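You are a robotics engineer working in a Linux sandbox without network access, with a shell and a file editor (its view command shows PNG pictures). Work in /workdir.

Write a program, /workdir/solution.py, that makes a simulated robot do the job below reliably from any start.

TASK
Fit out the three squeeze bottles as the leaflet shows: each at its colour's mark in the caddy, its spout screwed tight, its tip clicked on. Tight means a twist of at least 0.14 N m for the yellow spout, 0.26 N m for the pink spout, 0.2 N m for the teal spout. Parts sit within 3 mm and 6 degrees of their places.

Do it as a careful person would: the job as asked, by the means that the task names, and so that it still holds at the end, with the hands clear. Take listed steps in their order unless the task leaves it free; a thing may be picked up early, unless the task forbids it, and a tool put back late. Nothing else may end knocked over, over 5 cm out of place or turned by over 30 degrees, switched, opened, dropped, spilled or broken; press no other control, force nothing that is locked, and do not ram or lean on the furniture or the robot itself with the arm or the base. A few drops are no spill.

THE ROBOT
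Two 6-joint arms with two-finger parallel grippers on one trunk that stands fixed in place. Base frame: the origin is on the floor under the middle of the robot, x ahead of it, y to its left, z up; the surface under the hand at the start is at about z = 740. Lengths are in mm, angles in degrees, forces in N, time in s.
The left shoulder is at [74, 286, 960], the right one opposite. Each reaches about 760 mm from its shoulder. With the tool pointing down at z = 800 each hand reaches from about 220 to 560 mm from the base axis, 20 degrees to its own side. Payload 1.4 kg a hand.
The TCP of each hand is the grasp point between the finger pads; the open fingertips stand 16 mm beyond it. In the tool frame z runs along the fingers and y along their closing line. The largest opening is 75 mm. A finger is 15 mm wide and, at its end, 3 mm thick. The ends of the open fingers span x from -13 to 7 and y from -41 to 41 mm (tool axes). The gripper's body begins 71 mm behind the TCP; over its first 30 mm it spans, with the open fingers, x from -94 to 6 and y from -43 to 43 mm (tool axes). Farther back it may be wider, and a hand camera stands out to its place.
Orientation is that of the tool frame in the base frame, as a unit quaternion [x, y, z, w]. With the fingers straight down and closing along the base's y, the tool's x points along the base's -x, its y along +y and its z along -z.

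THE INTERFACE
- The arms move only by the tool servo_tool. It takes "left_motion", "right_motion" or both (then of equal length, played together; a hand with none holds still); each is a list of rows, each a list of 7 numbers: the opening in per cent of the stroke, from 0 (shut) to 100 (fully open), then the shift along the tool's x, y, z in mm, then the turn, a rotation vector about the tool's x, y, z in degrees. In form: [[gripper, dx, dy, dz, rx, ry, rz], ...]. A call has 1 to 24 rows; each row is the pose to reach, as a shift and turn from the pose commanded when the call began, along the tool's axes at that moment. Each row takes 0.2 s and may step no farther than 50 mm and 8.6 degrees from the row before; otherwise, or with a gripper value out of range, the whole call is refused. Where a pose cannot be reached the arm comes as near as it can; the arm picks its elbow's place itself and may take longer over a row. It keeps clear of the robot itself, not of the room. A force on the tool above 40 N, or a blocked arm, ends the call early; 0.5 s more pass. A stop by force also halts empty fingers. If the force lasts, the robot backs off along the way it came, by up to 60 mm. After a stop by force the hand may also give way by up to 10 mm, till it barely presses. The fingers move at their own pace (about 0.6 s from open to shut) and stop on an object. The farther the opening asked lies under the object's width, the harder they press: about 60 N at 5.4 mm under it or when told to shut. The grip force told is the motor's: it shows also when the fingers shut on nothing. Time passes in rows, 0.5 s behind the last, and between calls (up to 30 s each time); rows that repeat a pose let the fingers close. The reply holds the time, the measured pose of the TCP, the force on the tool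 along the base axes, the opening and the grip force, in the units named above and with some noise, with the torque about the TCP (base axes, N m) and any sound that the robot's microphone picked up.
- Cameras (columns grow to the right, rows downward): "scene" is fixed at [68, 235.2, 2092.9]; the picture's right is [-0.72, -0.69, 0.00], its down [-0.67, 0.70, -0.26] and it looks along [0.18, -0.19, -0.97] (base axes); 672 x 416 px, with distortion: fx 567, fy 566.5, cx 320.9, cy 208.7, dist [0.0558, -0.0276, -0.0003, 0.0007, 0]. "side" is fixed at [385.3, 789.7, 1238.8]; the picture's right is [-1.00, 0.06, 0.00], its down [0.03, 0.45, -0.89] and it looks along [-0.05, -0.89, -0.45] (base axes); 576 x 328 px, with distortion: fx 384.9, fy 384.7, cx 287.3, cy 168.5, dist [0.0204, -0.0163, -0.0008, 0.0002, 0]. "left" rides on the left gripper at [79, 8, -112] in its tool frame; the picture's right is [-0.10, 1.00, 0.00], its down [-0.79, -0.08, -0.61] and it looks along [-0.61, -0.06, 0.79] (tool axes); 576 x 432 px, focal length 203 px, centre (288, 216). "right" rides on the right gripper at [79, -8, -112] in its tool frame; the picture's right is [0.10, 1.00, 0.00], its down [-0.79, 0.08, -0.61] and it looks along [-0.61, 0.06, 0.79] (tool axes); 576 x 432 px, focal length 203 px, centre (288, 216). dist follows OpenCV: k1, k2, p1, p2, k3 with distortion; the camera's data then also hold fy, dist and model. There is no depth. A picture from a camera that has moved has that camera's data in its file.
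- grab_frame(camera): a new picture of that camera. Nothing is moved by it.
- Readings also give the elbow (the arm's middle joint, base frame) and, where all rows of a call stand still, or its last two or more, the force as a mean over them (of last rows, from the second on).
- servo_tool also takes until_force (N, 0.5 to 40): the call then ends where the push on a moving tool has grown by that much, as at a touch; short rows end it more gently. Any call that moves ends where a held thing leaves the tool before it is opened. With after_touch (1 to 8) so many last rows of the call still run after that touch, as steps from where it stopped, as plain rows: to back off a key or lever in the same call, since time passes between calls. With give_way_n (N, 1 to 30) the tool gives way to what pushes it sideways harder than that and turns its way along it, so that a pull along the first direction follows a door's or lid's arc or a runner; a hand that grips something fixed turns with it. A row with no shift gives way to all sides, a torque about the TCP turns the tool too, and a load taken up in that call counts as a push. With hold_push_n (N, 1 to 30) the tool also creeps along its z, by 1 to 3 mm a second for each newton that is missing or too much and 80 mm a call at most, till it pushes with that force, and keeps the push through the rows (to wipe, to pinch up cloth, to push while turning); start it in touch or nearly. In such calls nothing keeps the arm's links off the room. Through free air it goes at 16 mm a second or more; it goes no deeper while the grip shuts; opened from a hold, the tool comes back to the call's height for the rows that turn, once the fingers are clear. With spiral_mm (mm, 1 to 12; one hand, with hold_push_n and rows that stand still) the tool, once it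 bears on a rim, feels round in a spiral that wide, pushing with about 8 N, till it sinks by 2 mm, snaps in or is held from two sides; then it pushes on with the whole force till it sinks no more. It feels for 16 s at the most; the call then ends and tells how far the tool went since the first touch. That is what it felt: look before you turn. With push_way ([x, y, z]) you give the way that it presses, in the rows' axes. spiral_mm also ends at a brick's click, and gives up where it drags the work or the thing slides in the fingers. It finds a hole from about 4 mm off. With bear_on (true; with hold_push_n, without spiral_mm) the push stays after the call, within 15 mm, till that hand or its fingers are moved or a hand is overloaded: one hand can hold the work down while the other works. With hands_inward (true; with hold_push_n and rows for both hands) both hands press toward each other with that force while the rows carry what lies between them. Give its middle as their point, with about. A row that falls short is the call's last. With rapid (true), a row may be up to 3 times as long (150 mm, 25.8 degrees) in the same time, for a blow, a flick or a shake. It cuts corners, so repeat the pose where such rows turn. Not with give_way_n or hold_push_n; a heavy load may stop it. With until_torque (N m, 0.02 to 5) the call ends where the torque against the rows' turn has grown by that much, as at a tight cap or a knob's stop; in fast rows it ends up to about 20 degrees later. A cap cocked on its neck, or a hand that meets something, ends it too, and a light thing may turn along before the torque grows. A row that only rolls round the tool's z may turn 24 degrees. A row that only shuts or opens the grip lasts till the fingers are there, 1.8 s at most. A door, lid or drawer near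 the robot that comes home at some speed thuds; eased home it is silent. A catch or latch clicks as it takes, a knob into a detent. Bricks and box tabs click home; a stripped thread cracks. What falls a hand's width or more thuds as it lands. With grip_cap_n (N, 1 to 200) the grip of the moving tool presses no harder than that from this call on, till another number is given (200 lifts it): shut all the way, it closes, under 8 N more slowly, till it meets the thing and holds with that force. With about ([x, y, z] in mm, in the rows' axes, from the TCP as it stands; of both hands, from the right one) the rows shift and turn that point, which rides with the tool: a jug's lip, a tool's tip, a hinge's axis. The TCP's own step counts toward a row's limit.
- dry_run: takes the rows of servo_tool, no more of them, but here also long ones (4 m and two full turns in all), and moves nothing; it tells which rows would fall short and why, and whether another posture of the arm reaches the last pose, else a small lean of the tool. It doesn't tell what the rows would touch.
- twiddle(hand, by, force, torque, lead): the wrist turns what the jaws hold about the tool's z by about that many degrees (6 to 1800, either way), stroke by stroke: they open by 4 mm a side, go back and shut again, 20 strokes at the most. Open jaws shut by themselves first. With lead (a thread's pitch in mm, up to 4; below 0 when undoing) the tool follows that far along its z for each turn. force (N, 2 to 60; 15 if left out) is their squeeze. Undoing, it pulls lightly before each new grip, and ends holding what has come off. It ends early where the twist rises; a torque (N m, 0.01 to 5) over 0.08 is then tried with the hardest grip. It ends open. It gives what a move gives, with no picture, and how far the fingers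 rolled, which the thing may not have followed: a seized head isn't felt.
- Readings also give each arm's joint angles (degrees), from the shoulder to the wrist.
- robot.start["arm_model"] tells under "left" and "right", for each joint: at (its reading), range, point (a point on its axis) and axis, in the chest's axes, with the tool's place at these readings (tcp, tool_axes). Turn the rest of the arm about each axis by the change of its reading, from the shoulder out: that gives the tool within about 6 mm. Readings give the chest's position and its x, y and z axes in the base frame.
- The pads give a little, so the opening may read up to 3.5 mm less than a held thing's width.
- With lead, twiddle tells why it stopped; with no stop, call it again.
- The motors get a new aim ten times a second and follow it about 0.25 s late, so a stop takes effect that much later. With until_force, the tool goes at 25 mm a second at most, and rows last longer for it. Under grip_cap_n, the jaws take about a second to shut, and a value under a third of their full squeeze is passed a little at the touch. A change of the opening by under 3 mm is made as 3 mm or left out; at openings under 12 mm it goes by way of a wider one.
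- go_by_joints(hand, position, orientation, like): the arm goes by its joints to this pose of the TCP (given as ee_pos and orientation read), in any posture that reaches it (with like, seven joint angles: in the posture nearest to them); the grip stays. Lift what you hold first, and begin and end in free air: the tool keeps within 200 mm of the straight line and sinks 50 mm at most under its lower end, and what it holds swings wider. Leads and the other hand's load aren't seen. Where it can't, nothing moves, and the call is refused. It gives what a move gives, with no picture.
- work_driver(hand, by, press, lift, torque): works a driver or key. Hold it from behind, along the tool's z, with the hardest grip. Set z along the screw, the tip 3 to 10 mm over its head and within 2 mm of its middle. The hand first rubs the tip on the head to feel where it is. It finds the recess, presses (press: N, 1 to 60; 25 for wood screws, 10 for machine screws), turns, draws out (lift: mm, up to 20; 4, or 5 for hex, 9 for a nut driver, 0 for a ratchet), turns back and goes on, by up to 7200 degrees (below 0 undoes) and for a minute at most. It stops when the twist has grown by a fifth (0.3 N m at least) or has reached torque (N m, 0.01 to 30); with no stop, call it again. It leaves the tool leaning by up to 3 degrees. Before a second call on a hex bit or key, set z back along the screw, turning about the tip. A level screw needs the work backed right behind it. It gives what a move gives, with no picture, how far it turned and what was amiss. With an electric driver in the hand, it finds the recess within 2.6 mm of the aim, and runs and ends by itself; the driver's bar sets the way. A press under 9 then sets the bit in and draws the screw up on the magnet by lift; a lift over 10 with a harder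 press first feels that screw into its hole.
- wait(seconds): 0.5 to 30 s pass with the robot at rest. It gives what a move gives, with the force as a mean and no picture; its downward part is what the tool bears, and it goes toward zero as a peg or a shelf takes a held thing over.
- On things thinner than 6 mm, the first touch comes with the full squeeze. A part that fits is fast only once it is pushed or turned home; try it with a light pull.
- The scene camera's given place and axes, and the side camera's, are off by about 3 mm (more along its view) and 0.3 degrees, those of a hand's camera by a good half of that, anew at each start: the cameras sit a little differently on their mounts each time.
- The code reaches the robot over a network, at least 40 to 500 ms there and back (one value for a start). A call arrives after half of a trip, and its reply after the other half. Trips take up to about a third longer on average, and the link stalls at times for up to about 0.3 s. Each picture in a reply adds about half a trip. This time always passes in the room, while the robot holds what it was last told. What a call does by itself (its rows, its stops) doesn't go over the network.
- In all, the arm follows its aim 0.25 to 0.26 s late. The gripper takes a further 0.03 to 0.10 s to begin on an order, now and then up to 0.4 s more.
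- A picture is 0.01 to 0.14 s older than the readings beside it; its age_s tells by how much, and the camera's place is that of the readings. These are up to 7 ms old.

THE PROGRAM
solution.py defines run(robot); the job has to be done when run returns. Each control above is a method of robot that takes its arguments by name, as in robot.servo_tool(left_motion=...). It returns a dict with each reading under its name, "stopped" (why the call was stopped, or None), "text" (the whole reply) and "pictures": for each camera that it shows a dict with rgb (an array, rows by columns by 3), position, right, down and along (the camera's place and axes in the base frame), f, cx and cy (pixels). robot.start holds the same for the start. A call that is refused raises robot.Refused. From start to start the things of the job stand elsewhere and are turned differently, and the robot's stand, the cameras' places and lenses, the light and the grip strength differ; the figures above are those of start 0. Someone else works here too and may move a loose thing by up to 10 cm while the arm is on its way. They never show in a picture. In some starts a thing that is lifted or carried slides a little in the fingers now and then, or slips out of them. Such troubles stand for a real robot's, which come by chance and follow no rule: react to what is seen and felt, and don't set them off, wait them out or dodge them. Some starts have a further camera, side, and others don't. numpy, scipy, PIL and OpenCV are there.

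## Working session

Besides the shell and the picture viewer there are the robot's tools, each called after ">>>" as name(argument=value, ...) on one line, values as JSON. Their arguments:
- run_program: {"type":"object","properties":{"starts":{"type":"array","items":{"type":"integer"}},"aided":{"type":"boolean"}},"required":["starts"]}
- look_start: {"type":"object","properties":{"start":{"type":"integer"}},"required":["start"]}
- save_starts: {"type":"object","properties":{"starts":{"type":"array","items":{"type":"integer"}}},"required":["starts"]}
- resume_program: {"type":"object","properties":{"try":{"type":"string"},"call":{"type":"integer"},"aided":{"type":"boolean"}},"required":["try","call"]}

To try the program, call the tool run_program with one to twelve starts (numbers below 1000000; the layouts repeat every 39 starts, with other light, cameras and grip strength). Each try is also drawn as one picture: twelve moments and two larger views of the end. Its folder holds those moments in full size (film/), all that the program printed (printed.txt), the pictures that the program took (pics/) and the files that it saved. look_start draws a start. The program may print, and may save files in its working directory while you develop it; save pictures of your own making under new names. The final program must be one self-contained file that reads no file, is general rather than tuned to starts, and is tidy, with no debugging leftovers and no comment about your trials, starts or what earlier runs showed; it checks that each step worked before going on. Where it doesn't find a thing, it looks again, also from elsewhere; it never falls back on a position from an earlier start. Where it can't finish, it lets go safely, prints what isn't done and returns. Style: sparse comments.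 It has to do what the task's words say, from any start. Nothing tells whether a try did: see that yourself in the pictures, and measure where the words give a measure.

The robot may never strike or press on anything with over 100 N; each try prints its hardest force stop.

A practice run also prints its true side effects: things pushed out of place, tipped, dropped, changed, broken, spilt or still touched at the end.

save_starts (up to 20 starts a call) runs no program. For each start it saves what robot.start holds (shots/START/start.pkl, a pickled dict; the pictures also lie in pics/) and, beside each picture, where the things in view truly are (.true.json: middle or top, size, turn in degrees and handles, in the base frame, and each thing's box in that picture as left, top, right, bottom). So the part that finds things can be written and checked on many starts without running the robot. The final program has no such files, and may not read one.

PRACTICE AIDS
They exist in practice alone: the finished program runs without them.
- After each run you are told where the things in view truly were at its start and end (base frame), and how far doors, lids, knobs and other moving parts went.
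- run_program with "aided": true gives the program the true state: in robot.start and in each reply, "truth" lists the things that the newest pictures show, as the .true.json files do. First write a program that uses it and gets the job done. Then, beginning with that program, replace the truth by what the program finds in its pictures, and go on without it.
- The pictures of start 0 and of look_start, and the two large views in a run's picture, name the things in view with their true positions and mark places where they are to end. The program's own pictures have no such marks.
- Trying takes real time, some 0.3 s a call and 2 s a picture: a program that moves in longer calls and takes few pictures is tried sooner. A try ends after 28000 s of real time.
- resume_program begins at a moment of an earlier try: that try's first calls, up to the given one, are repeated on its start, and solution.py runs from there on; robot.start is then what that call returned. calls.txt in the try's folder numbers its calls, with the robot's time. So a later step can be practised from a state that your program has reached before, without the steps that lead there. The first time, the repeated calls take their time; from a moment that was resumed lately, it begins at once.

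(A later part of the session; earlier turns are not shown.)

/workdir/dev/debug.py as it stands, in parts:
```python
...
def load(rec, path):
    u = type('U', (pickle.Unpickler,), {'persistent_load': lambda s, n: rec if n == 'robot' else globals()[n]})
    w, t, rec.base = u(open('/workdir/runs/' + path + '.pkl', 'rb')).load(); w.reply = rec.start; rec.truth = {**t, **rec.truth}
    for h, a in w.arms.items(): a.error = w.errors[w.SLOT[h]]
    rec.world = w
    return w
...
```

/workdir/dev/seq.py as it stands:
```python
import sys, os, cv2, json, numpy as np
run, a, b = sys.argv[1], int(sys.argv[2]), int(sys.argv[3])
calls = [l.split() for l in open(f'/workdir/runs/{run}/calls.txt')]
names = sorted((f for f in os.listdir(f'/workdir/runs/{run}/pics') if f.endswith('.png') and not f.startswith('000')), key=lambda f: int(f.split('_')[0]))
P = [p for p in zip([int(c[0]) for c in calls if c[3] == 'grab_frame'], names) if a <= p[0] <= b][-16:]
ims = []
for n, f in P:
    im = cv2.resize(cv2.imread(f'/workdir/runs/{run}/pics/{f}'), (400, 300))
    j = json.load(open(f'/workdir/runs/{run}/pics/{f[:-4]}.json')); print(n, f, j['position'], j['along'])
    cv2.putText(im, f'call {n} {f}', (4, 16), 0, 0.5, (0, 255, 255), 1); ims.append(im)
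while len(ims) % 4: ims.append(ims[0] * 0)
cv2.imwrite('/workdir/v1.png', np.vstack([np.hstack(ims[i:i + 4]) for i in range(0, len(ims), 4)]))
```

```bash
cd /workdir/dev; cat src/j_handle.py
```

```text
# ---------------------------------------------------------------- taking and setting down

def try_to_go(world, arm, T):
    """Brings a hand to a pose, if there is a way; the other one makes way if it must."""
    a, other = arm.solve(T), world.other(arm)
    if leeway(a) < 0:
        return False
    if norm(other.tool()[:3, 3] - T[:3, 3]) < 330:
        other.park()
    return arm.travel(a)


def go(world, arm, T):
    if not try_to_go(world, arm, T):
        raise Trouble(f'no free way for the {arm.hand} arm')


def view(world, part, point, headings, leans):
    """A picture of a point on a part from close by, looking along the first heading that is free; or None."""
    options, tries = [], 3
    for (rank, heading), lean, arm in itertools.product(enumerate(headings), leans, world.arms.values()):
        T = pose(attitude(heading, lean), point) @ pose(np.eye(3), [14, 0, -25 - part.shape.span])
        a = arm.solve(T)
        if not arm.engaged and leeway(a) > 4:
            options.append((rank / len(headings) * 2.5 + leans.index(lean) / 2 + norm(a - arm.joints) / 3, arm, T))
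    for _, arm, T in sorted(options, key=lambda o: o[0]):
        sight = world.distance(np.linspace(point, apply(T, arm.camera[:3, 3]), 60), (part,))
        if tries and world.gap(arm, arm.solve(T), opening=60) > 9 and sight.min() > 1.5 and sight[6:].min() > 5:
            arm.opening, tries = 60.0, tries - 1
            if try_to_go(world, arm, T):
                return world.look(arm)
    return None


def measure_loose(world, shot, part, reaches=(7, 4, 2.5, 1.5, 1.5)):
    """Measures where a loose part lies, there or close by; forgets it if it is gone."""
    sight, middle = unit(part.middle - shot.eye), UP * part.shape.length / 2
    # A grazing view tells little of how far off a part lies.
    doubt = 0.1 * 50 ** np.interp(-sight[2], [0.25, 0.55], [0, 1])

    def fitted(start, reaches):
        resting = world.resting(part, start, 5, world.rest_tilt(part, start))

        def prior(T):
            return np.r_[resting(T), (apply(T, middle) - apply(start, middle)) @ sight / doubt]

        T, share = fit_part(part, start, [shot], prior, reaches, 0.1)
        return T, share, overlap(shot, part, T)

    if showing(shot, part, part.T)[0] < 0.25:
        return
    T, share, covered = fitted(part.T, reaches)
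    note('loose', part, share, confirmed([shot], part, T), covered, T[:3, 3] - part.T[:3, 3], angle(T[:3, 2], part.axis))
    if share < 0.4:
        other = fitted(nearby(shot, part, (3, 7, 12, 18)), (4, 2.5, 1.5, 1.5))
        if other[2] > max(0.8, covered + 0.1):
            T, share, covered = other
            note('  nearby', share, covered, T[:3, 3] - part.T[:3, 3])
    if not (share > 0.4 or share > 0.2 and confirmed([shot], part, T) > 0.35
            or share + covered / 2 > (0.6 if on_end(T) else 0.42)):
        part.forget()
        raise Trouble(f'the {part} is not where it was')
    part.T = T


def squared(G, height):
    """A part's pose in the tool's axes, as the closed fingers force it: midway between them and along their faces."""
    axis = unit(G[:3, 2] * [1, 0, 1])
    return pose(rot(cross(G[:3, 2], axis)) @ G[:3, :3], apply(G, UP * height) * [1, 0, 1] - height * axis)


def measure_held(shot):
    """Measures how the part sits in the fingers, where it may have slid."""
    arm = shot.arm
    part, tool = arm.held, shot.T @ inv(arm.camera)
    grip = UP * HANDLING[part.shape].grips[0][0]
    before = squared(arm.grasp, grip[2])
    point = apply(before, grip)
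    sight = unit((point - arm.camera[:3, 3]) * [1, 0, 1])
    play = 0.6 if part.shape is TIP else 1.2

    def fitted(mm, reaches):
        def prior(T):
            G = inv(tool) @ T
            shift, turn = apply(G, grip) - point, G[:3, 2] - before[:3, 2]
            return np.r_[shift / [mm, 0.6, mm], shift @ sight / (mm / 8), turn / rad([play * mm, 0.5, play * mm])]

        T, share = fit_part(part, tool @ before, [shot], prior, reaches, 0.05)
        return overlap(shot, part, T) + share / 10 - mm / 150, T

    _, T = max(fitted(1.5, (3, 2, 1.5, 1.5)), fitted(4.0, (7, 4, 2.5, 1.5, 1.5)), key=lambda fit: fit[0])
    G = inv(tool) @ T
    note('held', part, _, apply(G, grip) - point, np.degrees(cross(before[:3, 2], G[:3, 2])))
    arm.grasp, part.T = G, arm.tool() @ G


def as_held(arm):
    """The grasp that a hand has in fact."""
    axis, height = arm.grasp[:3, 2], HANDLING[arm.held.shape].grips[0][0]
    x, _, z = apply(arm.grasp, UP * height)
    return Grasp(arm, arm.held.shape, -np.degrees(np.arctan2(axis[0], -axis[2])), (height, x, z))


def hollowness(shot, tip, end):
    """How much darker the middle of a tip's end is than the ring around it, as the logarithm of their ratio."""
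    shifts = np.linspace(-1.2, 1.2, 5)
    face = grid(shifts, shifts, [end])[:, None] + np.vstack([circle(8) * 1.2, circle(24) * 4.3])
    light = np.log(shot.sample(shot.project(apply(tip.T, face))).sum(2) + 40)
    return (np.percentile(light[:, 8:], 30, axis=1) - light[:, :8].mean(1)).max()


def judge_ends(shot, tip):
    """Weighs whether the end that faces the camera is the open one, and turns the tip's frame round if need be."""
    end, sign = (0, -1) if (shot.eye - tip.middle) @ tip.axis < 0 else (TIP.length, 1)
    if sign * unit(shot.eye - tip.point(end)) @ tip.axis > 0.3:
        hole = hollowness(shot, tip, end) - (0.3 if on_end(tip.T) else 0.25)
        tip.evidence -= sign * max(hole, hole / 2)
        note('end', tip, end, hole, tip.evidence, tip.tilt, snapshot(shot, tip.point(end)))
    if tip.evidence < 0:
        tip.T, tip.evidence = tip.T @ pose(ry(np.pi), UP * TIP.length), -tip.evidence


def find_open_end(world, tip):
    """Looks at a tip's ends from close by; the open one has a dark hole."""
    for way in sorted((tip.axis, -tip.axis), key=lambda way: way[0] - 3 * way[2]):
        if way[2] > -0.5 and tip.evidence < 0.12:
            headings = range(0, 360, 30) if on_end(tip.T) else bearing(-way) + np.array([0, 20, -20, 35, -35])
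            leans = (-10, 0, -20) if way[2] > 0.5 else (22, 10, 34)
            shot = view(world, tip, tip.middle + way * TIP.length / 2, headings, leans)
            if shot:
                measure_loose(world, shot, tip)
                judge_ends(shot, tip)
    tip.ends_known = True


def close_in(world, arm, sight, point, approach):
    """Brings the open fingers onto a thing; sight takes a picture and gives the tool's pose for the grip."""
    go(world, arm, backed(sight(None), approach))
    tool = sight(world.look(arm))
    if norm(cross(tool[:3, 3] - arm.tool()[:3, 3], tool[:3, 2])) > 4:
        arm.line(backed(tool, approach), 8)
        tool = sight(world.look(arm))
    arm.line(backed(tool, 14), 8)
    tool = sight(world.look(arm))
    arm.settle(backed(tool, 14), 1.5, point, tool[:3, 2], 0.3, tries=2)
    arm.line(tool, 5)
    arm.settle(tool, 0.9, point, tries=4)


def take(world, part, grasp, tool):
    arm, how, on_part = grasp.arm, HANDLING[part.shape], inv(part.T) @ tool

    def room(clear, shift):
        return room_at(world, arm, [part.T @ shifted(on_part, shift * on_part[:3, 1])], (part,),
                       grasp.width + 2 * clear, 0.5)

    if angle(-tool[:3, 2], UP) > 38:
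        shot = view(world, part, part.middle, bearing(tool[:3, 2]) + np.array([0, 30, -30, 60, -60, 90, -90]),
                    (0, 12, 22))
        if shot:
            measure_loose(world, shot, part)
    clear, shift = max(itertools.product((3, 5, 8, 11), (0, 1.5, -1.5, 3, -3)),
                       key=lambda o: min(room(*o), ROOM) + min(o[0] - abs(o[1]), 3) / 2 + o[0] / 50 - abs(o[1]) / 20)
    arm.opening, least = min(grasp.width + 2 * clear, 75), min(room(clear, shift) - 2, 0.5)

    def sight(shot):
        if shot:
            measure_loose(world, shot, part)
            if room(clear, shift) < least:
                raise Shifted(f'the {part} lies otherwise than it seemed')
        T = part.T @ shifted(on_part, shift * on_part[:3, 1])
        if part.shape is not TIP or on_end(part.T):
            return T
        P = apply(T, hand_points(arm.hand, arm.opening))
        return lifted(T, -np.clip((P[:, 2] - world.floor(P)).min() + 0.3, 0, 3.5))

    close_in(world, arm, sight, grasp.point, how.approach)
    before = inv(arm.tool()) @ part.T
    width = arm.grip(0, grip_cap_n=how.squeeze)
    note('gripped', part, width, arm.reading('gripper_force'))
    if not grasp.width - 5 < width < grasp.width + 3:
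        arm.release(grasp.width + 2 * clear, how.approach)
        part.forget()
        raise Trouble(f'the grip missed the {part}')
    arm.held, arm.grasp = part, squared(before, grasp.height)
    arm.line(lifted(arm.tool(), 25), 8, partly=True)
    shot = world.look(arm)
    measure_held(shot)
    if part.shape is TIP and abs(arm.grasp[0, 2]) > 0.7:
        judge_ends(shot, part)
        arm.grasp = inv(arm.tool()) @ part.T


def tool_for(arm, goal, near):
    """The tool's pose, close to a planned one, that brings the held part's foot and axis to the goal."""
    T = near @ arm.grasp
    return pose(rot(cross(T[:3, 2], goal[:3, 2])) @ T[:3, :3], goal[:3, 3]) @ inv(arm.grasp)


def grounded(world, arm, tool):
    """A tool's pose, raised or lowered till the held thing or the hand just meets the ground."""
    P = apply(tool, np.vstack([apply(arm.grasp, arm.held.shape.cloud), hand_points(arm.hand, arm.width + 8)]))
    return lifted(tool, -(P[:, 2] - world.floor(P)).min())


def set_down(world, grasp, tool):
    arm, part = grasp.arm, grasp.arm.held
    planned = tool @ inv(grasp.on_part)
    go(world, arm, lifted(tool, 22))
    measure_held(world.look(arm))
    corrected = grounded(world, arm, tool_for(arm, planned, tool))
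    free = room_at(world, arm, [corrected], (part, 'floor'), arm.width + 8, 1.0) > 2
    tool = corrected if free else grounded(world, arm, tool)
    with contextlib.suppress(Stopped):
        arm.line(tool, 5)
        arm.settle(tool, 1.0, grasp.point, tries=3)
    note('down', part, apply(part.T, part.shape.cloud)[:, 2].min(), part.tilt)
    releases = HANDLING[part.shape].releases
    rest = min(releases, key=lambda rest: np.abs(np.subtract(releases[rest], part.tilt)).min())
    arm.held, part.T = None, laid(world, part.shape, part.middle[:2], direction(rest, bearing(part.axis)))
    arm.release(grasp.width + 9, HANDLING[part.shape].approach)
    measure_loose(world, world.look(arm), part, (12, 8, 4, 2.5, 1.5))


def move_caddy(world, arm, G, end):
    arm.opening = CADDY_OPENING
    close_in(world, arm, lambda shot: world.places['caddy'] @ G, CADDY_PAD, 35)
    width = arm.grip(0, grip_cap_n=50)
    note('caddy gripped', width)
    if not 9 < width < 30:
        arm.release(CADDY_OPENING, 35)
        raise Trouble('the grip missed the caddy')
    arm.held, arm.grasp, world.places['caddy'] = Part('', Caddy), inv(G), None
    try:
        arm.line(lifted(arm.tool(), CADDY_LIFT), 6, partly=True)
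        go(world, arm, lifted(end @ G, CADDY_LIFT))
        world.look(arm)
        arm.line(lifted(end @ G, 8), 6)
        arm.settle(lifted(end @ G, 8), 2.0, CADDY_PAD, tries=2)
    finally:
        lower_caddy(world, arm)
    world.look(arm, reach=12)
    note('caddy moved', world.places['caddy'][:3, 3] - end[:3, 3], bearing(world.places['caddy'][:3, 0]) - bearing(end[:3, 0]))


def lower_caddy(world, arm):
    try:
        if arm.width > 5:
            arm.line(lifted(grounded(world, arm, arm.tool()), -2), 4, partly=True)
            arm.bear(2, 3, 0)
            note('caddy down', arm.held.T[:3, 3], arm.reading('wrist_force'))
    finally:
        T, arm.held = arm.held.T, None
        foot = world.floor(T[None, :3, 3])[0]
        world.set_place('caddy', pose(rz(rad(bearing(T[:3, 0]))), [*T[:2, 3], foot + CADDY_HALF[2]]),
                        np.array([6, 6, 0, 0, 0, rad(5)]))
        arm.release(CADDY_OPENING, 40)
```

```bash
cd /workdir/dev; grep -n "snapped" -B3 -A3 src/e_world.py src/f_parts.py src/g_survey.py src/b_shapes.py | head -90; python - <<'EOF'
import glob, re, collections
B = collections.Counter(); A = collections.Counter()
for f in sorted(glob.glob('/workdir/runs/0[23][0-9]_start*/notes.txt')):
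    if int(f.split('/')[3][:3]) < 27: continue
    for l in open(f):
        z = re.findall(r'true \[[^,]+, [^,]+, ([\d.]+)\]', l)
        if l.startswith('PRESS') and z: B[z[0], z[1]] += 1
        if l.startswith('pressed') and z: A[l.split()[2], z[0], z[1]] += 1
print('before', sorted(B.items())); print('after', sorted(A.items()))
EOF
```

```text
src/e_world.py-94-            raise Trouble(f'{name} was refused: {refusal}')
src/e_world.py-95-        for arm in self.arms.values():
src/e_world.py-96-            if arm.engaged and arm.engaged.shape is TIP and 'snap' in str(self.reply.get('heard')):
src/e_world.py:97:                arm.engaged.snapped = True
src/e_world.py-98-        self.update_parts()
src/e_world.py-99-        return self.reply
src/e_world.py-100-
--
src/b_shapes.py-143-    def forget(self):
src/b_shapes.py-144-        self.T = self.on_caddy = None
src/b_shapes.py-145-        self.ends_known, self.evidence = self.shape is not TIP, 0.0
src/b_shapes.py:146:        self.turn, self.snapped, self.done = 0.0, False, False
src/b_shapes.py-147-
src/b_shapes.py-148-    def __str__(self):
src/b_shapes.py-149-        return f'{self.colour} {self.shape.name}'.strip()
before [(('890.0', '870.0'), 160), (('890.0', '871.0'), 1), (('891.0', '870.0'), 8), (('891.0', '871.0'), 6)]
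after [(('False', '890.0', '870.0'), 1), (('True', '889.0', '870.0'), 168), (('True', '889.0', '871.0'), 1), (('True', '890.0', '871.0'), 1), (('True', '890.0', '872.0'), 1), (('True', '891.0', '872.0'), 1), (('True', '891.0', '873.0'), 1), (('True', '892.0', '873.0'), 1)]
```

```bash
cd /workdir; tail -150 runs/034_start1004/calls.txt | awk '{printf "%s %s %s; ", $1,$2,substr($4,1,1)}'; cat runs/034_start1004/printed.txt
```

```text
710 1439.6 s; 711 1439.8 g; 712 1445.3 s; 713 1451.1 s; 714 1456.7 s; 715 1456.9 g; 716 1459.6 s; 717 1459.8 g; 718 1460.1 g; 719 1465.4 s; 720 1465.6 g; 721 1469.2 s; 722 1469.5 g; 723 1471.9 s; 724 1472.1 g; 725 1475.5 s; 726 1475.8 g; 727 1479.7 s; 728 1479.9 g; 729 1483.9 s; 730 1488.3 s; 731 1488.5 g; 732 1492.2 s; 733 1492.4 g; 734 1494.8 s; 735 1495.0 g; 736 1498.4 s; 737 1498.6 g; 738 1502.7 s; 739 1502.9 g; 740 1510.2 s; 741 1511.5 s; 742 1511.7 g; 743 1517.9 s; 744 1519.5 s; 745 1525.0 s; 746 1526.5 s; 747 1526.8 g; 748 1528.4 s; 749 1528.6 g; 750 1530.7 s; 751 1530.9 g; 752 1532.4 s; 753 1534.3 s; 754 1536.5 s; 755 1538.6 s; 756 1538.8 g; 757 1544.9 s; 758 1548.8 s; 759 1549.5 g; 760 1555.3 s; 761 1557.0 s; 762 1557.2 g; 763 1562.8 s; 764 1563.0 g; 765 1565.2 s; 766 1566.5 s; 767 1567.8 s; 768 1569.2 s; 769 1570.5 s; 770 1571.8 s; 771 1572.0 g; 772 1572.4 g; 773 1577.6 s; 774 1577.8 g; 775 1579.5 s; 776 1581.0 s; 777 1582.3 s; 778 1583.7 s; 779 1585.0 s; 780 1586.3 s; 781 1588.8 s; 782 1589.0 g; 783 1589.4 g; 784 1590.9 s; 785 1593.3 s; 786 1593.5 g; 787 1599.3 s; 788 1600.6 s; 789 1606.4 s; 790 1607.7 s; 791 1607.9 g; 792 1610.0 s; 793 1610.3 g; 794 1612.4 s; 795 1613.9 s; 796 1615.2 s; 797 1616.7 s; 798 1618.3 s; 799 1619.8 s; 800 1621.3 s; 801 1622.8 s; 802 1624.3 s; 803 1625.8 s; 804 1628.0 s; 805 1628.2 g; 806 1628.5 g; 807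 1630.8 s; 808 1632.1 s; 809 1634.4 s; 810 1636.6 s; 811 1636.9 g; 812 1639.0 s; 813 1639.2 g; 814 1641.5 s; 815 1642.8 s; 816 1644.3 s; 817 1645.8 s; 818 1647.4 s; 819 1648.9 s; 820 1650.2 s; 821 1652.5 s; 822 1655.2 s; 823 1655.4 g; 824 1657.6 s; 825 1657.8 g; 826 1659.5 s; 827 1660.9 s; 828 1662.8 s; 829 1664.1 s; 830 1665.6 s; 831 1667.2 s; 832 1668.7 s; 833 1670.2 s; 834 1671.3 s; 835 1673.6 s; 836 1673.8 g; 837 1674.2 g; 838 1678.0 s; 839 1678.2 g; 840 1681.9 s; 841 1682.1 g; 842 1684.5 s; 843 1684.7 g; 844 1688.2 s; 845 1688.4 g; 846 1692.4 s; 847 1692.6 g; 848 1696.7 s; 849 1701.0 s; 850 1701.2 g; 851 1704.9 s; 852 1705.2 g; 853 1707.6 s; 854 1707.8 g; 855 1711.3 s; 856 1711.5 g; 857 1715.5 s; 858 1715.8 g; 859 1720.7 s; Trouble: the teal tip is not where it was
All three bottles are fitted out.
```

```bash
cd /workdir; grep -n "^pressed [0-9]* False" runs/0[23]*/notes.txt | cut -c1-200; for f in $(grep -l "^pressed [0-9]* False" runs/02[7-9]*/notes.txt runs/03*/notes.txt); do grep -B8 -A8 "^pressed [0-9]* False" $f | cut -c1-170; done; grep -h "^pressed" runs/02[7-9]*/notes.txt runs/03*/notes.txt | awk '{print $2,$3}' | sort | uniq -c; python dev/seq.py 034_start1004 780 812
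```

```text
runs/027_start31/notes.txt:449:pressed 4 False true [312.0, 31.0, 890.0] y52 t0 true [312.0, 31.0, 870.0] y-108 t0
DUMP tip_teal call 810 t 1612.10
fitted teal bottle 0.40 0.88 [-1.   0.7 -0. ]
fitted teal spout 0.30 0.95 [ 2.2 -0.6 -0. ]
fitted teal bottle 0.54 0.83 [-0.2  0.1  0. ]
fitted teal spout 0.31 0.96 [-0.2  0.5 -0. ]
fitted teal bottle 0.52 0.88 [0.1 0.1 0. ]
fitted teal spout 0.35 0.94 [ 0.5 -1.1 -0. ]
PRESS left 0 -50.00 true [312.0, 31.0, 890.0] y52 t0 true [312.0, 31.0, 870.0] y-108 t0
pressed 4 False true [312.0, 31.0, 890.0] y52 t0 true [312.0, 31.0, 870.0] y-108 t0
pulled 0.73 0.96 true [311.0, 30.0, 870.0] y-108 t0 true [312.0, 31.0, 904.0] y52 t0
TROUBLE the teal tip does not click on call 824 click_on
held teal tip 0.99 0.99 [ 1.  -0.1  0.7] [ 0.   0.1 -0. ]
down teal tip 0.99 748.86 0.07
loose teal tip 0.38 0.94 [-2.2 -1.9 -0. ] 0.01
  caddy check 496 611
  check pink bottle 0.96
  check yellow bottle 0.86
    104 17 True
     70 21 True
      1 4 False
782 844_right.png [479.4, -131.5, 1020.2] [-0.0712, 0.2792, -0.9576]
783 845_left.png [316.1, 14.5, 964.7] [0.7691, -0.554, -0.3188]
786 848_right.png [486.0, -159.3, 1038.2] [-0.0691, 0.2814, -0.9571]
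791 853_right.png [328.6, -123.6, 1032.5] [0.5841, 0.4042, -0.7039]
793 855_right.png [332.1, -118.7, 1014.5] [0.5785, 0.4131, -0.7034]
805 867_left.png [181.3, 412.1, 1136.0] [0.6064, 0.4265, -0.6712]
806 868_right.png [332.8, -115.1, 1015.6] [0.5988, 0.3792, -0.7054]
811 873_right.png [301.7, -100.1, 1050.8] [0.3921, 0.4275, -0.8146]
```

View /workdir/v1.png

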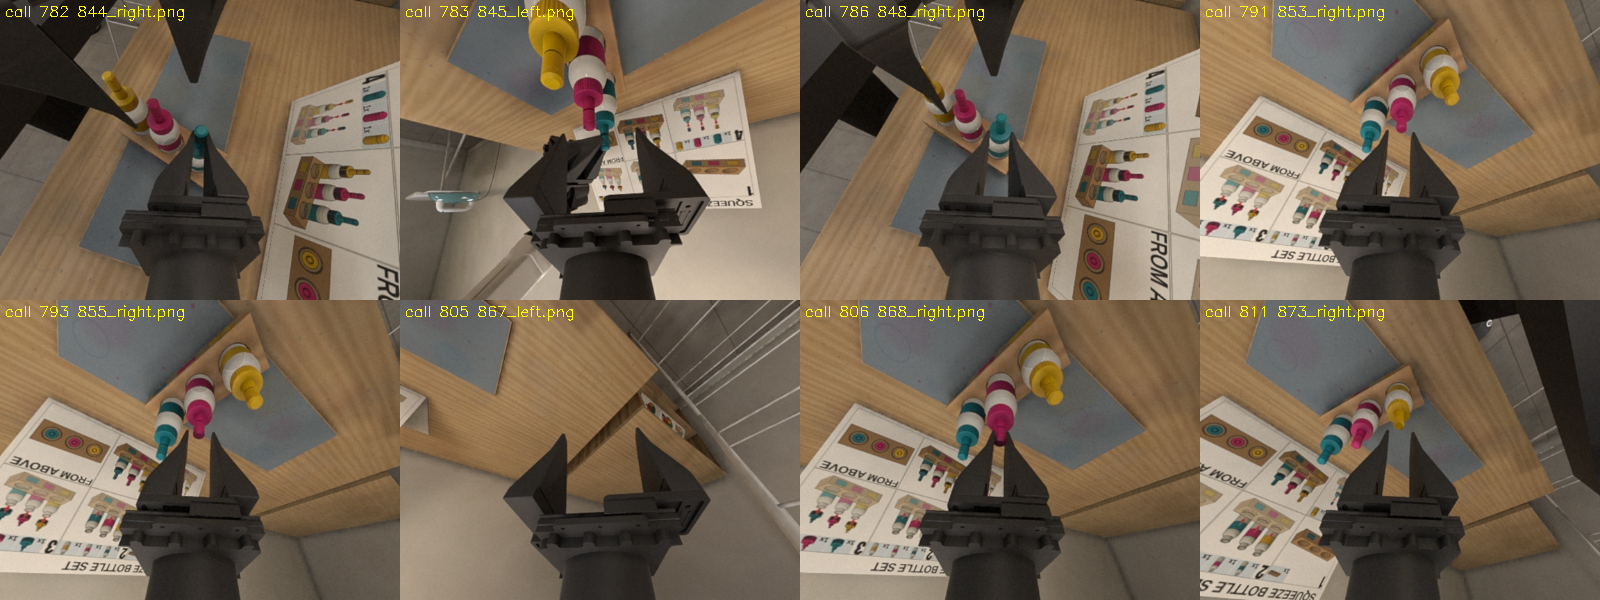

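```bash
cd /workdir; python - <<'EOF'
import cv2, numpy as np
ims = []
for f in ('855_right', '868_right', '873_right'):
    im = cv2.imread(f'runs/034_start1004/pics/{f}.png')[70:260, 200:400]
    ims.append(cv2.resize(im, None, fx=3, fy=3, interpolation=cv2.INTER_CUBIC))
cv2.imwrite('v1.png', np.hstack(ims))
EOF
cat dev/src/g_survey.py; sed -n 1,60p dev/src/b_shapes.py
```

```text
# ---------------------------------------------------------------- looking round

# The left hand's lookouts as x, y, z, heading and lean; the right hand's are their mirror images.
LOOKOUTS = [(270, 110, 975, -10, -5), (290, 340, 985, 15, 0), (400, 340, 965, 5, 15), (400, 230, 955, -50, 10),
            (385, 110, 960, -5, 20)]
FURTHER_LOOKOUTS = [(320, 200, 950, -90, 0), (330, 380, 950, 70, 0), (440, 160, 960, 30, 20), (250, 260, 940, 0, -10),
                    (400, 30, 975, -45, 30)]


def look_round(world, lookouts):
    shots = []
    for arm in sorted(world.arms.values(), key=lambda arm: abs(arm.tool()[1, 3])):
        side = SIDE[arm.hand]
        if arm.engaged:
            continue
        world.other(arm).park()
        for x, y, z, heading, lean in lookouts:
            a = arm.solve(pose(attitude(heading * side, lean), [x, y * side, z]))
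            if leeway(a) > 1 and world.gap(arm, a) > 20 and arm.travel(a):
                shots.append(world.snap(arm))
    return shots


def find_furniture(world, shots):
    world.find_board(shots)
    for shot in shots + shots:
        world.locate(shot)
    world.find_leaflet(shots)


def fit_caddy(world, shots):
    """Moves the caddy onto the edges near it; gives the share of its outline that they show."""
    for shot in shots + shots:
        world.locate(shot, reach=8)
    found, seen = np.sum([shot.found['caddy'] for shot in shots], 0)
    note('  caddy check', found, seen)
    return found / (seen + 1)


def find_caddy(world, shots):
    """Finds the caddy anew, unless the pictures show it about where it was."""
    share, kept = -1.0, None
    if world.places['caddy'] is not None:
        before = world.remember()
        world.loosen('caddy', 5, 4)
        share, kept = fit_caddy(world, shots), world.remember()
        if share > 0.35:
            return
        world.restore(before)
    world.find_caddy(shots)
    if fit_caddy(world, shots) < share + 0.1:
        return world.restore(kept)
    world.station, world.marks_read = None, False
    world.level_caddy()


def confirmed(shots, part, T):
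    """How much of a part at T shows its colour; 0.5 where the pictures hardly show that place."""
    _, probed, coloured = np.sum([showing(shot, part, T) for shot in shots], 0)
    return (coloured + 3) / (probed + 6)


def check_parts(world, shots):
    """Forgets the parts that are not where they were, and notes those that have come into their places."""
    for part in world.parts.values():
        if part.T is not None and part.on_caddy is None:
            part.T, _ = fit_part(part, part.T, shots, world.resting(part, part.T, 3, world.rest_tilt(part, part.T)),
                                 (3, 2, 1.5))
        if part.T is not None: note('  check', part, confirmed(shots, part, part.T))
        baseless = part.on_caddy is not None and not supported(world, part)
        if part.T is not None and (baseless or confirmed(shots, part, part.T) < 0.35):
            part.forget()
        if part.T is None and supported(world, part):
            T = max(seat_of(world, part), home_of(world, part), key=lambda T: confirmed(shots, part, T))
            note('  check seat', part, confirmed(shots, part, T))
            if confirmed(shots, part, T) > 0.65:
                world.fix(part, T)
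        for shot in shots:
            world.note_solids(shot)


def survey(world):
    """Looks round till everything is found."""
    shots = [world.snap(arm) for arm in world.arms.values()]
    for lookouts, least in (LOOKOUTS, 0.48), (FURTHER_LOOKOUTS, 0.36):
        shots += look_round(world, lookouts)
        if world.places['board'] is None:
            find_furniture(world, shots)
        find_caddy(world, shots)
        for shot in shots:
            world.locate(shot, reach=4)
        world.marks_read = world.marks_read or world.read_marks(shots)
        check_parts(world, shots)
        find_parts(world, shots, least)
        missing = [str(part) for part in world.parts.values() if part.T is None]
        missing += [] if world.marks_read else ['the marks on the caddy']
        note('SURVEY', missing, compare(world, REC[0]) if REC[0] and REC[0].truth else '')
        if not missing:
            return
    print('Not found:', ', '.join(missing))


# ---------------------------------------------------------------- shapes of the things

TABLE, BOARD_TOP = 740.0, 749.0
SAFE_STRIP = 165.0  # how far before the board's middle things are safely on the table
BOARD_HALF = np.array([280.0, 100.0, 4.5])
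CADDY_HALF = np.array([100.0, 36.0, 18.0])
HOLE_RADIUS, HOLE_DEPTH = 22.5, 28.0
HOLES = {'pink': 0.0, 'yellow': -62.0, 'teal': 62.0}
TWIST = {'pink': 0.26, 'yellow': 0.14, 'teal': 0.2}
SHEET, SHEET_HALF = pose(rx(rad(61.1)), [0, 63, 132.5]), np.array([210.0, 151.0, 2.0])
STAND, STAND_HALF = pose(np.eye(3), [-138, 0, 770]), np.array([316.0, 441.0, 96.0])
TRUNK, TRUNK_HALF = pose(np.eye(3), [0, 0, 1100]), np.array([70.0, 200.0, 250.0])
SHOULDERS, SHOULDERS_HALF = pose(np.eye(3), [20, 0, 940]), np.array([100.0, 360.0, 90.0])
LABEL, SPOUT_BORE = (40.3, 69.8), 14.0


class Shape:
    """A solid of revolution, as convex sections of (height, radius), with the tilts at which it can rest."""

    def __init__(self, name, sections, rests, coloured=None):
        self.name, self.rests = name, rests
        self.sections = [np.array(s, float) for s in sections]
        self.length = self.sections[-1][-1, 0]
        self.radius = self.sections[0][:, 1].max()
        self.span = np.hypot(self.length / 2, self.radius)
        self.rings = [self.surface(s, 40) for s in self.sections]
        self.coloured = [self.surface(s, 16) for s in coloured or sections]
        heights = [np.linspace(s[0, 0], s[-1, 0], int(np.ptp(s[:, 0]) / 9) + 2) for s in self.sections]
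        self.cloud = np.vstack([self.surface(zip(h, np.interp(h, *s.T)), 16) for h, s in zip(heights, self.sections)])

    @staticmethod
    def surface(profile, n):
        return np.vstack([circle(n) * r + UP * h for h, r in profile])

    def radius_at(self, h):
        return max(np.interp(h, *s.T, left=0, right=0) for s in self.sections)

    def distance(self, P):
        r, h = np.hypot(P[:, 0], P[:, 1]), P[:, 2]
        pairs = [(r - np.interp(h, *s.T), np.maximum(s[0, 0] - h, h - s[-1, 0])) for s in self.sections]
        return np.min([np.hypot(np.maximum(a, 0), np.maximum(b, 0)) + np.minimum(np.maximum(a, b), 0)
                       for a, b in pairs], 0)


BOTTLE = Shape('bottle', [[(0, 19.5), (2, 21.4), (78, 21.4), (83, 19.8), (88, 16), (90.5, 13)],
                          [(90.5, 12.6), (103, 12.6), (105, 13.1)]], (0, 90, 180),
               coloured=[[(LABEL[0], 21.4), (LABEL[1], 21.4)]])
SPOUT = Shape('spout', [[(0, 15.8), (15, 15.9), (15.9, 15.3)], [(15.9, 6.7), (30, 5.8)],
                        [(30, 2.8), (37, 2.8), (42, 1.5)]], (0, 90, 118))
TIP = Shape('tip', [[(0, 6.2), (17, 6.2), (18.9, 4.5)]], (0, 90, 180))


class Caddy:
    """The caddy's shape about its middle."""

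    name = 'caddy'
    cloud = box_points(-CADDY_HALF, CADDY_HALF, 16)
```

View /workdir/v1.png

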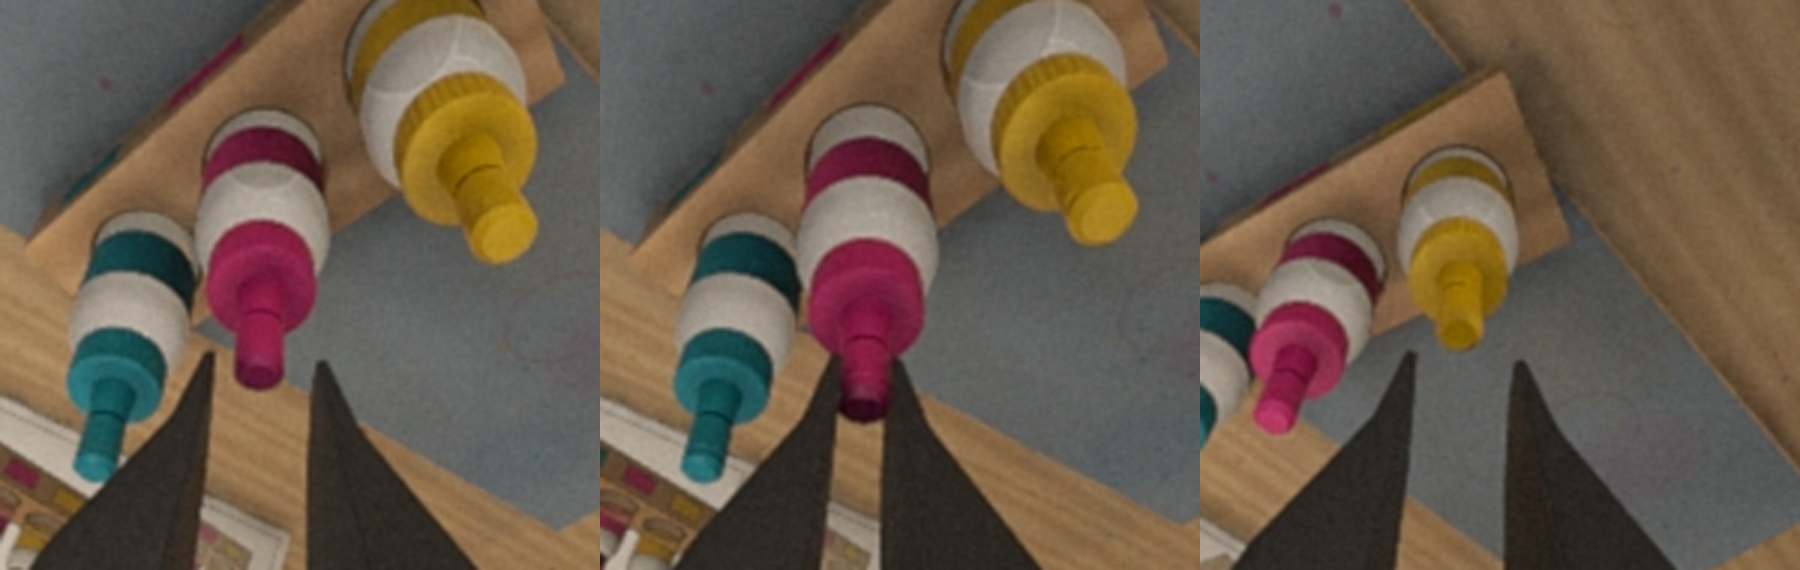

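```bash
cd /workdir; cat > dev/t80.py <<'EOF'
import sys, os, cv2, numpy as np
run = sys.argv[1]
calls = [l.split() for l in open(f'/workdir/runs/{run}/calls.txt')]
names = sorted((f for f in os.listdir(f'/workdir/runs/{run}/pics') if f.endswith('.png') and not f.startswith('000')), key=lambda f: int(f.split('_')[0]))
P = dict(zip([int(c[0]) for c in calls if c[3] == 'grab_frame'], names))
ims = [cv2.resize(cv2.imread(f'/workdir/runs/{run}/pics/{P[int(c)]}')[140:240, 245:335], None, fx=4.4, fy=4.4, interpolation=cv2.INTER_CUBIC) for c in sys.argv[2:]]
cv2.imwrite('/workdir/v1.png', np.hstack(ims))
EOF
python dev/t80.py 034_start1004 793 806 813 825; cat dev/src/f_parts.py | head -80; sed -n 60,170p dev/src/b_shapes.py
```

```text
# ---------------------------------------------------------------- finding the parts

AXES = [direction(tilt, heading) for tilt in (0, 25, 45, 60, 75, 90, 105, 118, 135, 155, 180)
        for heading in np.linspace(0, 360, max(int(20 * np.sin(rad(tilt))), 1), endpoint=False)]
FACE_AREA = {BOTTLE: (250, 2200), SPOUT: (380, 1500), TIP: (70, 450)}


class Blob:
    """A patch of one colour in a picture."""

    def __init__(self, shot, pixels):
        self.shot, self.pixels, self.uv = shot, pixels, pixels.mean(0)
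        self.ray = shot.ray(self.uv)
        self.whole = shot.in_clear(pixels[:, None] + 2 * circle(4)[:, :2]).mean() > 0.985

    def area(self, point):
        """Square millimetres that it covers across the line of sight, if it lies at that point."""
        return len(self.pixels) * local(self.shot.T, point)[2] ** 3 / norm(point - self.shot.eye) / self.shot.f ** 2

    def miss(self, point):
        return norm(cross(point - self.shot.eye, self.ray))


def blobs_of(world, shot, colour):
    mask = shot.colour_mask(colour).copy()
    for part in world.parts.values():
        if part.colour == colour and part.T is not None and local(shot.T, part.middle)[2] > 40:
            mask &= 1 - cv2.dilate(paint(shot, part.shape, part.T, 0, shot.size), np.ones((5, 5)))
    C = world.places['caddy']
    mark = apply(C, grid(HOLES[colour] + np.array([-19, 19]), [-CADDY_HALF[1]], [-11, 11]))
    if local(C, shot.eye)[1] < -CADDY_HALF[1] and (local(shot.T, mark)[:, 2] > 20).all():
        window = cv2.fillConvexPoly(np.zeros_like(mask), cv2.convexHull(shot.project(mark).round().astype(np.int32)), 1)
        mask &= 1 - cv2.dilate(window, np.ones((3, 3)))
    count, labels, stats, _ = cv2.connectedComponentsWithStats(cv2.morphologyEx(mask, cv2.MORPH_CLOSE, np.ones((3, 3))))
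    found = []
    for i in range(1, count):
        x, y, w, h, area = stats[i]
        if 10 <= area < 20000:
            found.append(Blob(shot, np.argwhere(labels[y:y + h, x:x + w] == i)[:, ::-1] + [x, y]))
    return [blob for blob in found if blob.ray[2] < -0.25]


def crossing(eyes, rays):
    across = [np.eye(3) - np.outer(ray, ray) for ray in rays]
    return np.linalg.solve(sum(across) + 1e-9 * np.eye(3), sum(A @ eye for A, eye in zip(across, eyes)))


def sightings(world, blobs):
    """Points where the rays of blobs from several pictures meet, each with those blobs."""
    groups = {}
    for a, b in itertools.combinations(blobs, 2):
        if a.shot is b.shot or angle(a.ray, b.ray) < 8:
            continue
        point = crossing([a.shot.eye, b.shot.eye], [a.ray, b.ray])
        slack = 3 + 0.28 * np.sqrt(a.area(point).clip(0))
        on_table = TABLE - 5 < point[2] < 930 and 170 < point[0] < 800 and abs(point[1]) < 620
        if not on_table or a.miss(point) > slack / 2:
            continue
        group = tuple(c for c in blobs if c.miss(point) < slack and c.area(point) > 25)
        if len({c.shot for c in group}) > 1:
            groups[group] = crossing([c.shot.eye for c in group], [c.ray for c in group])
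    found, used = [], set()
    for group in sorted(groups, key=lambda g: (-len(g), sum(c.miss(groups[g]) for c in g))):
        on_leaflet = box_distance(groups[group][None], world.places['leaflet'] @ SHEET, SHEET_HALF + [5, 5, 9])[0] < 5
        if len(set(group) - used) > 1 and not on_leaflet:
            found.append((groups[group], group))
        used |= set(group)
    return found


def likeness(shape, T, views):
    """How well a part at T matches its blobs, each shifted onto it, and the shift in space that would need."""
    overlaps, aims = [], []
    middle = apply(T, shape.coloured[0].mean(0))
    for blob, corner, window in views:
        shift = np.zeros(2)
        for final in (False, True):
            mask = paint(blob.shot, shape, T, corner - shift, np.array(window.shape[::-1]))

    @staticmethod
    def distance(P):
        radial = np.hypot(np.minimum(np.abs(P[:, 0]), np.abs(np.abs(P[:, 0]) - HOLES['teal'])), P[:, 1])
        hollow = np.minimum(HOLE_RADIUS - radial, P[:, 2] - CADDY_HALF[2] + HOLE_DEPTH)
        return np.maximum(box_distance(P, np.eye(4), CADDY_HALF), hollow)


# The fingers, as rows of (z, rear edge x, thickness); their front edge is straight.
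FINGER = np.array([(15.5, -3, 2.5), (12, -6, 3.5), (5, -13, 4.3), (-10, -27, 7.3), (-25, -42, 12.6),
                   (-40, -63, 19), (-46, -78, 21.4), (-51, -92, 24), (-62, -92, 24)])
FINGER_FRONT = 6.5
PAD = ((-7.5, 0, 0), (7.5, 3, 16))
FINGERTIP_ALLOWANCE = 3.5
HAND_BOXES = [((-94, -45, -88), (7, 45, -62)), ((-75, -31, -200), (-13, 31, -88))]


def finger_points(heights, step):
    """Points on the finger of the tool's +y side, with the jaws shut."""
    rows = []
    for z in heights:
        rear, thick = (np.interp(-z, -FINGER[:, 0], FINGER[:, i]) for i in (1, 2))
        rows.append(grid(np.linspace(rear, FINGER_FRONT, int((FINGER_FRONT - rear) / step) + 2), [0, thick], [z]))
    return np.vstack(rows)


def both_fingers(P, opening):
    P = P + [0, opening / 2, 0]
    return [P, P * [1, -1, 1]]


FINGER_CLOUD = np.vstack([box_points(*PAD, 6), finger_points([5, 0], 7),
                          finger_points([-7, -15, -24, -33, -42, -51, -62], 14)])
FINGER_PIECES = [finger_points(z, 200) for z in ([15.5, 12, 5, -10], [-10, -25, -40], [-40, -51, -62])]
HAND_CLOUD = {hand: np.vstack([box_points(*b, 22) for b in HAND_BOXES]
                              + [box_points((72, 8 * s - 13, -136), (98, 8 * s + 13, -109), 14),
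                                 box_points((-13, 8 * s - 12, -140), (72, 8 * s + 12, -118), 25)])
              for hand, s in SIDE.items()}


def hand_points(hand, opening):
    return np.concatenate(both_fingers(FINGER_CLOUD, opening) + [HAND_CLOUD[hand]])


def hand_boxes(opening):
    """The low and the high corners of boxes that cover the hand's body, its camera and the finger of the +y side."""
    boxes = HAND_BOXES + [((-13, -21, -140), (98, 21, -109))]
    boxes += [((rear, opening / 2, z), (FINGER_FRONT, opening / 2 + thick, top))
              for top, (z, rear, thick) in zip(FINGER[:-1, 0], FINGER[1:])]
    return np.transpose(boxes, (1, 0, 2))


def hand_distance(P, opening):
    """Distance from the hand, for points in its tool's axes."""
    low, high = hand_boxes(opening).transpose(0, 2, 1)[..., None]
    Q = np.array([P[:, 0], np.abs(P[:, 1]), P[:, 2]])[:, None]
    q = np.maximum(low - Q, Q - high)
    return (np.sqrt((np.maximum(q, 0) ** 2).sum(0)) + np.minimum(q.max(0), 0)).min(0)


def hand_pieces(opening):
    """Convex pieces that make up a hand."""
    fingers = [side for piece in FINGER_PIECES for side in both_fingers(piece, opening)]
    return fingers + [box_points(*b, 20) for b in HAND_BOXES]


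BALL_RADII = np.array([48.0] * 6 + [42.0] * 4 + [40.0, 42.0])


def arm_balls(hand, a):
    """Centres and radii of balls that cover the arm's links."""
    (_, shoulder, elbow, wrist, knuckle, _), axes, _ = chain(hand, a)
    steps = np.arange(5)[:, None]
    return np.concatenate([shoulder + (elbow - shoulder) * steps / 4, elbow + (wrist - elbow) * (steps + 1) / 5,
                           [knuckle, knuckle + 60 * axes[4]]]), BALL_RADII


class Part:
    def __init__(self, colour, shape):
        self.colour, self.shape = colour, shape
        self.moves, self.failed = 0, []
        self.forget()

    def forget(self):
        self.T = self.on_caddy = None
        self.ends_known, self.evidence = self.shape is not TIP, 0.0
        self.turn, self.snapped, self.done = 0.0, False, False

    def __str__(self):
        return f'{self.colour} {self.shape.name}'.strip()

    def point(self, h):
        return self.T[:3, 3] + h * self.T[:3, 2]

    @property
    def middle(self):
        return self.point(self.shape.length / 2)

    @property
    def axis(self):
        return self.T[:3, 2]

    @property
    def tilt(self):
        return angle(self.axis, UP)
```

View /workdir/v1.png

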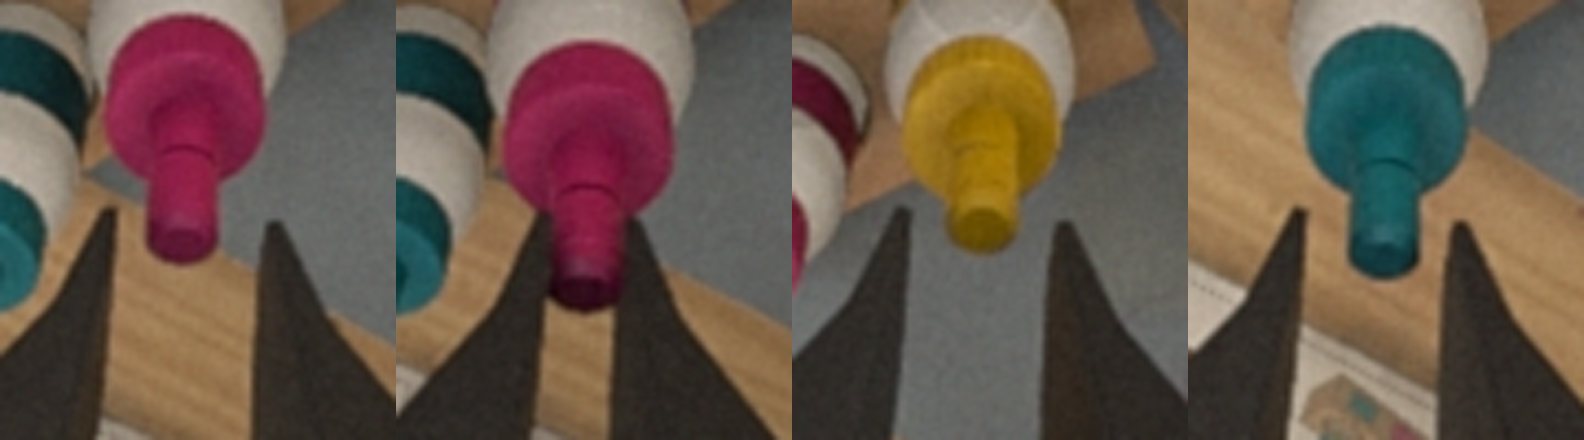

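```bash
cd /workdir; cat > dev/probe2.py <<'EOF'
import numpy as np
from scipy.spatial.transform import Rotation
def show(tag, r):
    print(tag, r['right_ee_pos'], r.get('right_mean force', r['right_wrist_force']), r['right_ft_torque'], r['right_gripper_width'], r['right_gripper_force'], r.get('heard'), r['stopped'])
def run(robot):
    s = robot.start; show('start', s); print(s['right_joint angles'], s['right_orientation'])
    for t in s.get('truth', []):
        if 'pink' in t['name']: print(t['name'], t['centre'], t['tilt'])
    down = Rotation.from_quat(s['right_orientation']).as_matrix().T @ [0, 0, -1.0]
    for i in range(14):
        r = robot.servo_tool(right_motion=[[0, *(down * 2.5).tolist(), 0, 0, 0]] * 4); show(i, r)
        if r.get('heard') or r['stopped']: break
EOF
cp dev/probe2.py solution.py; cd dev; python - <<'EOF'
import pickle, numpy as np, re, glob
for run in sorted(glob.glob('/workdir/runs/033_*'))[:4]:
    log = pickle.load(open(run + '/log.pkl', 'rb'))
    for i, (n, k, r) in enumerate(log):
        if isinstance(r, dict) and 'snap' in str(r.get('heard')):
            h = 'left' if 'left_motion' in k else 'right'
            print(run[-8:], i, h, r['heard'], ' | '.join('%.1f %s' % (q[h + '_ee_pos'][2], np.round(q.get(h + '_mean force', q[h + '_wrist_force'])).astype(int)) for _, _, q in log[i - 4:i + 1]))
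EOF
```

```text
start108 810 right snap 906.9 [-1 -1  0] | 907.0 [-3 -2  0] | 905.4 [-1  0  5] | 903.7 [-1  0  9] | 901.7 [ 0  1 15]
start108 832 left snap 903.0 [-2  1  0] | 901.6 [ 0 -1  4] | 900.4 [ 1 -1 12] | 899.2 [-1  1 14] | 897.6 [ 0  0 18]
start108 850 right snap 907.7 [1 1 0] | 905.4 [-1 -1  3] | 903.3 [-2 -2  9] | 902.0 [-1 -1 14] | 899.6 [ 0  0 18]
start119 1145 left snap 904.4 [-2  2 -1] | 904.5 [-3  2  0] | 903.4 [0 0 4] | 901.9 [-1  0 10] | 900.0 [-2  0 14]
start119 1163 left snap 902.5 [-2  1  0] | 900.8 [-2  1  4] | 899.2 [-3  2 10] | 898.2 [ 0  1 14] | 896.5 [-2  2 18]
start119 1179 right snap 902.0 [2 2 0] | 902.0 [2 2 1] | 901.1 [0 1 4] | 899.6 [ 1  1 11] | 898.1 [ 1  1 16]
start124 730 left snap 904.3 [0 0 0] | 903.1 [-1  0  3] | 902.1 [ 0  0 10] | 901.3 [ 0  0 14] | 899.7 [ 0  0 20]
start124 746 left snap 902.2 [ 0 -1  0] | 902.3 [0 0 0] | 900.8 [1 0 4] | 899.5 [ 0  0 10] | 897.9 [ 0  0 15]
start124 762 left snap 905.1 [ 0 -1  0] | 905.1 [ 1 -1  0] | 903.8 [0 0 4] | 902.8 [ 1 -1 11] | 901.3 [ 0 -1 16]
start128 767 right snap 905.1 [0 0 0] | 903.5 [3 2 7] | 902.1 [ 1  0 10] | 901.0 [-1 -2 13] | 899.3 [-1 -1 18]
start128 780 right snap 902.1 [1 1 0] | 900.9 [-2 -2  3] | 899.9 [0 0 9] | 899.0 [-1 -1 13] | 897.3 [-1 -1 17]
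start128 797 right snap 902.9 [0 0 0] | 902.9 [0 0 0] | 901.4 [1 0 6] | 899.9 [ 0 -1 10] | 897.9 [-1 -1 15]
```

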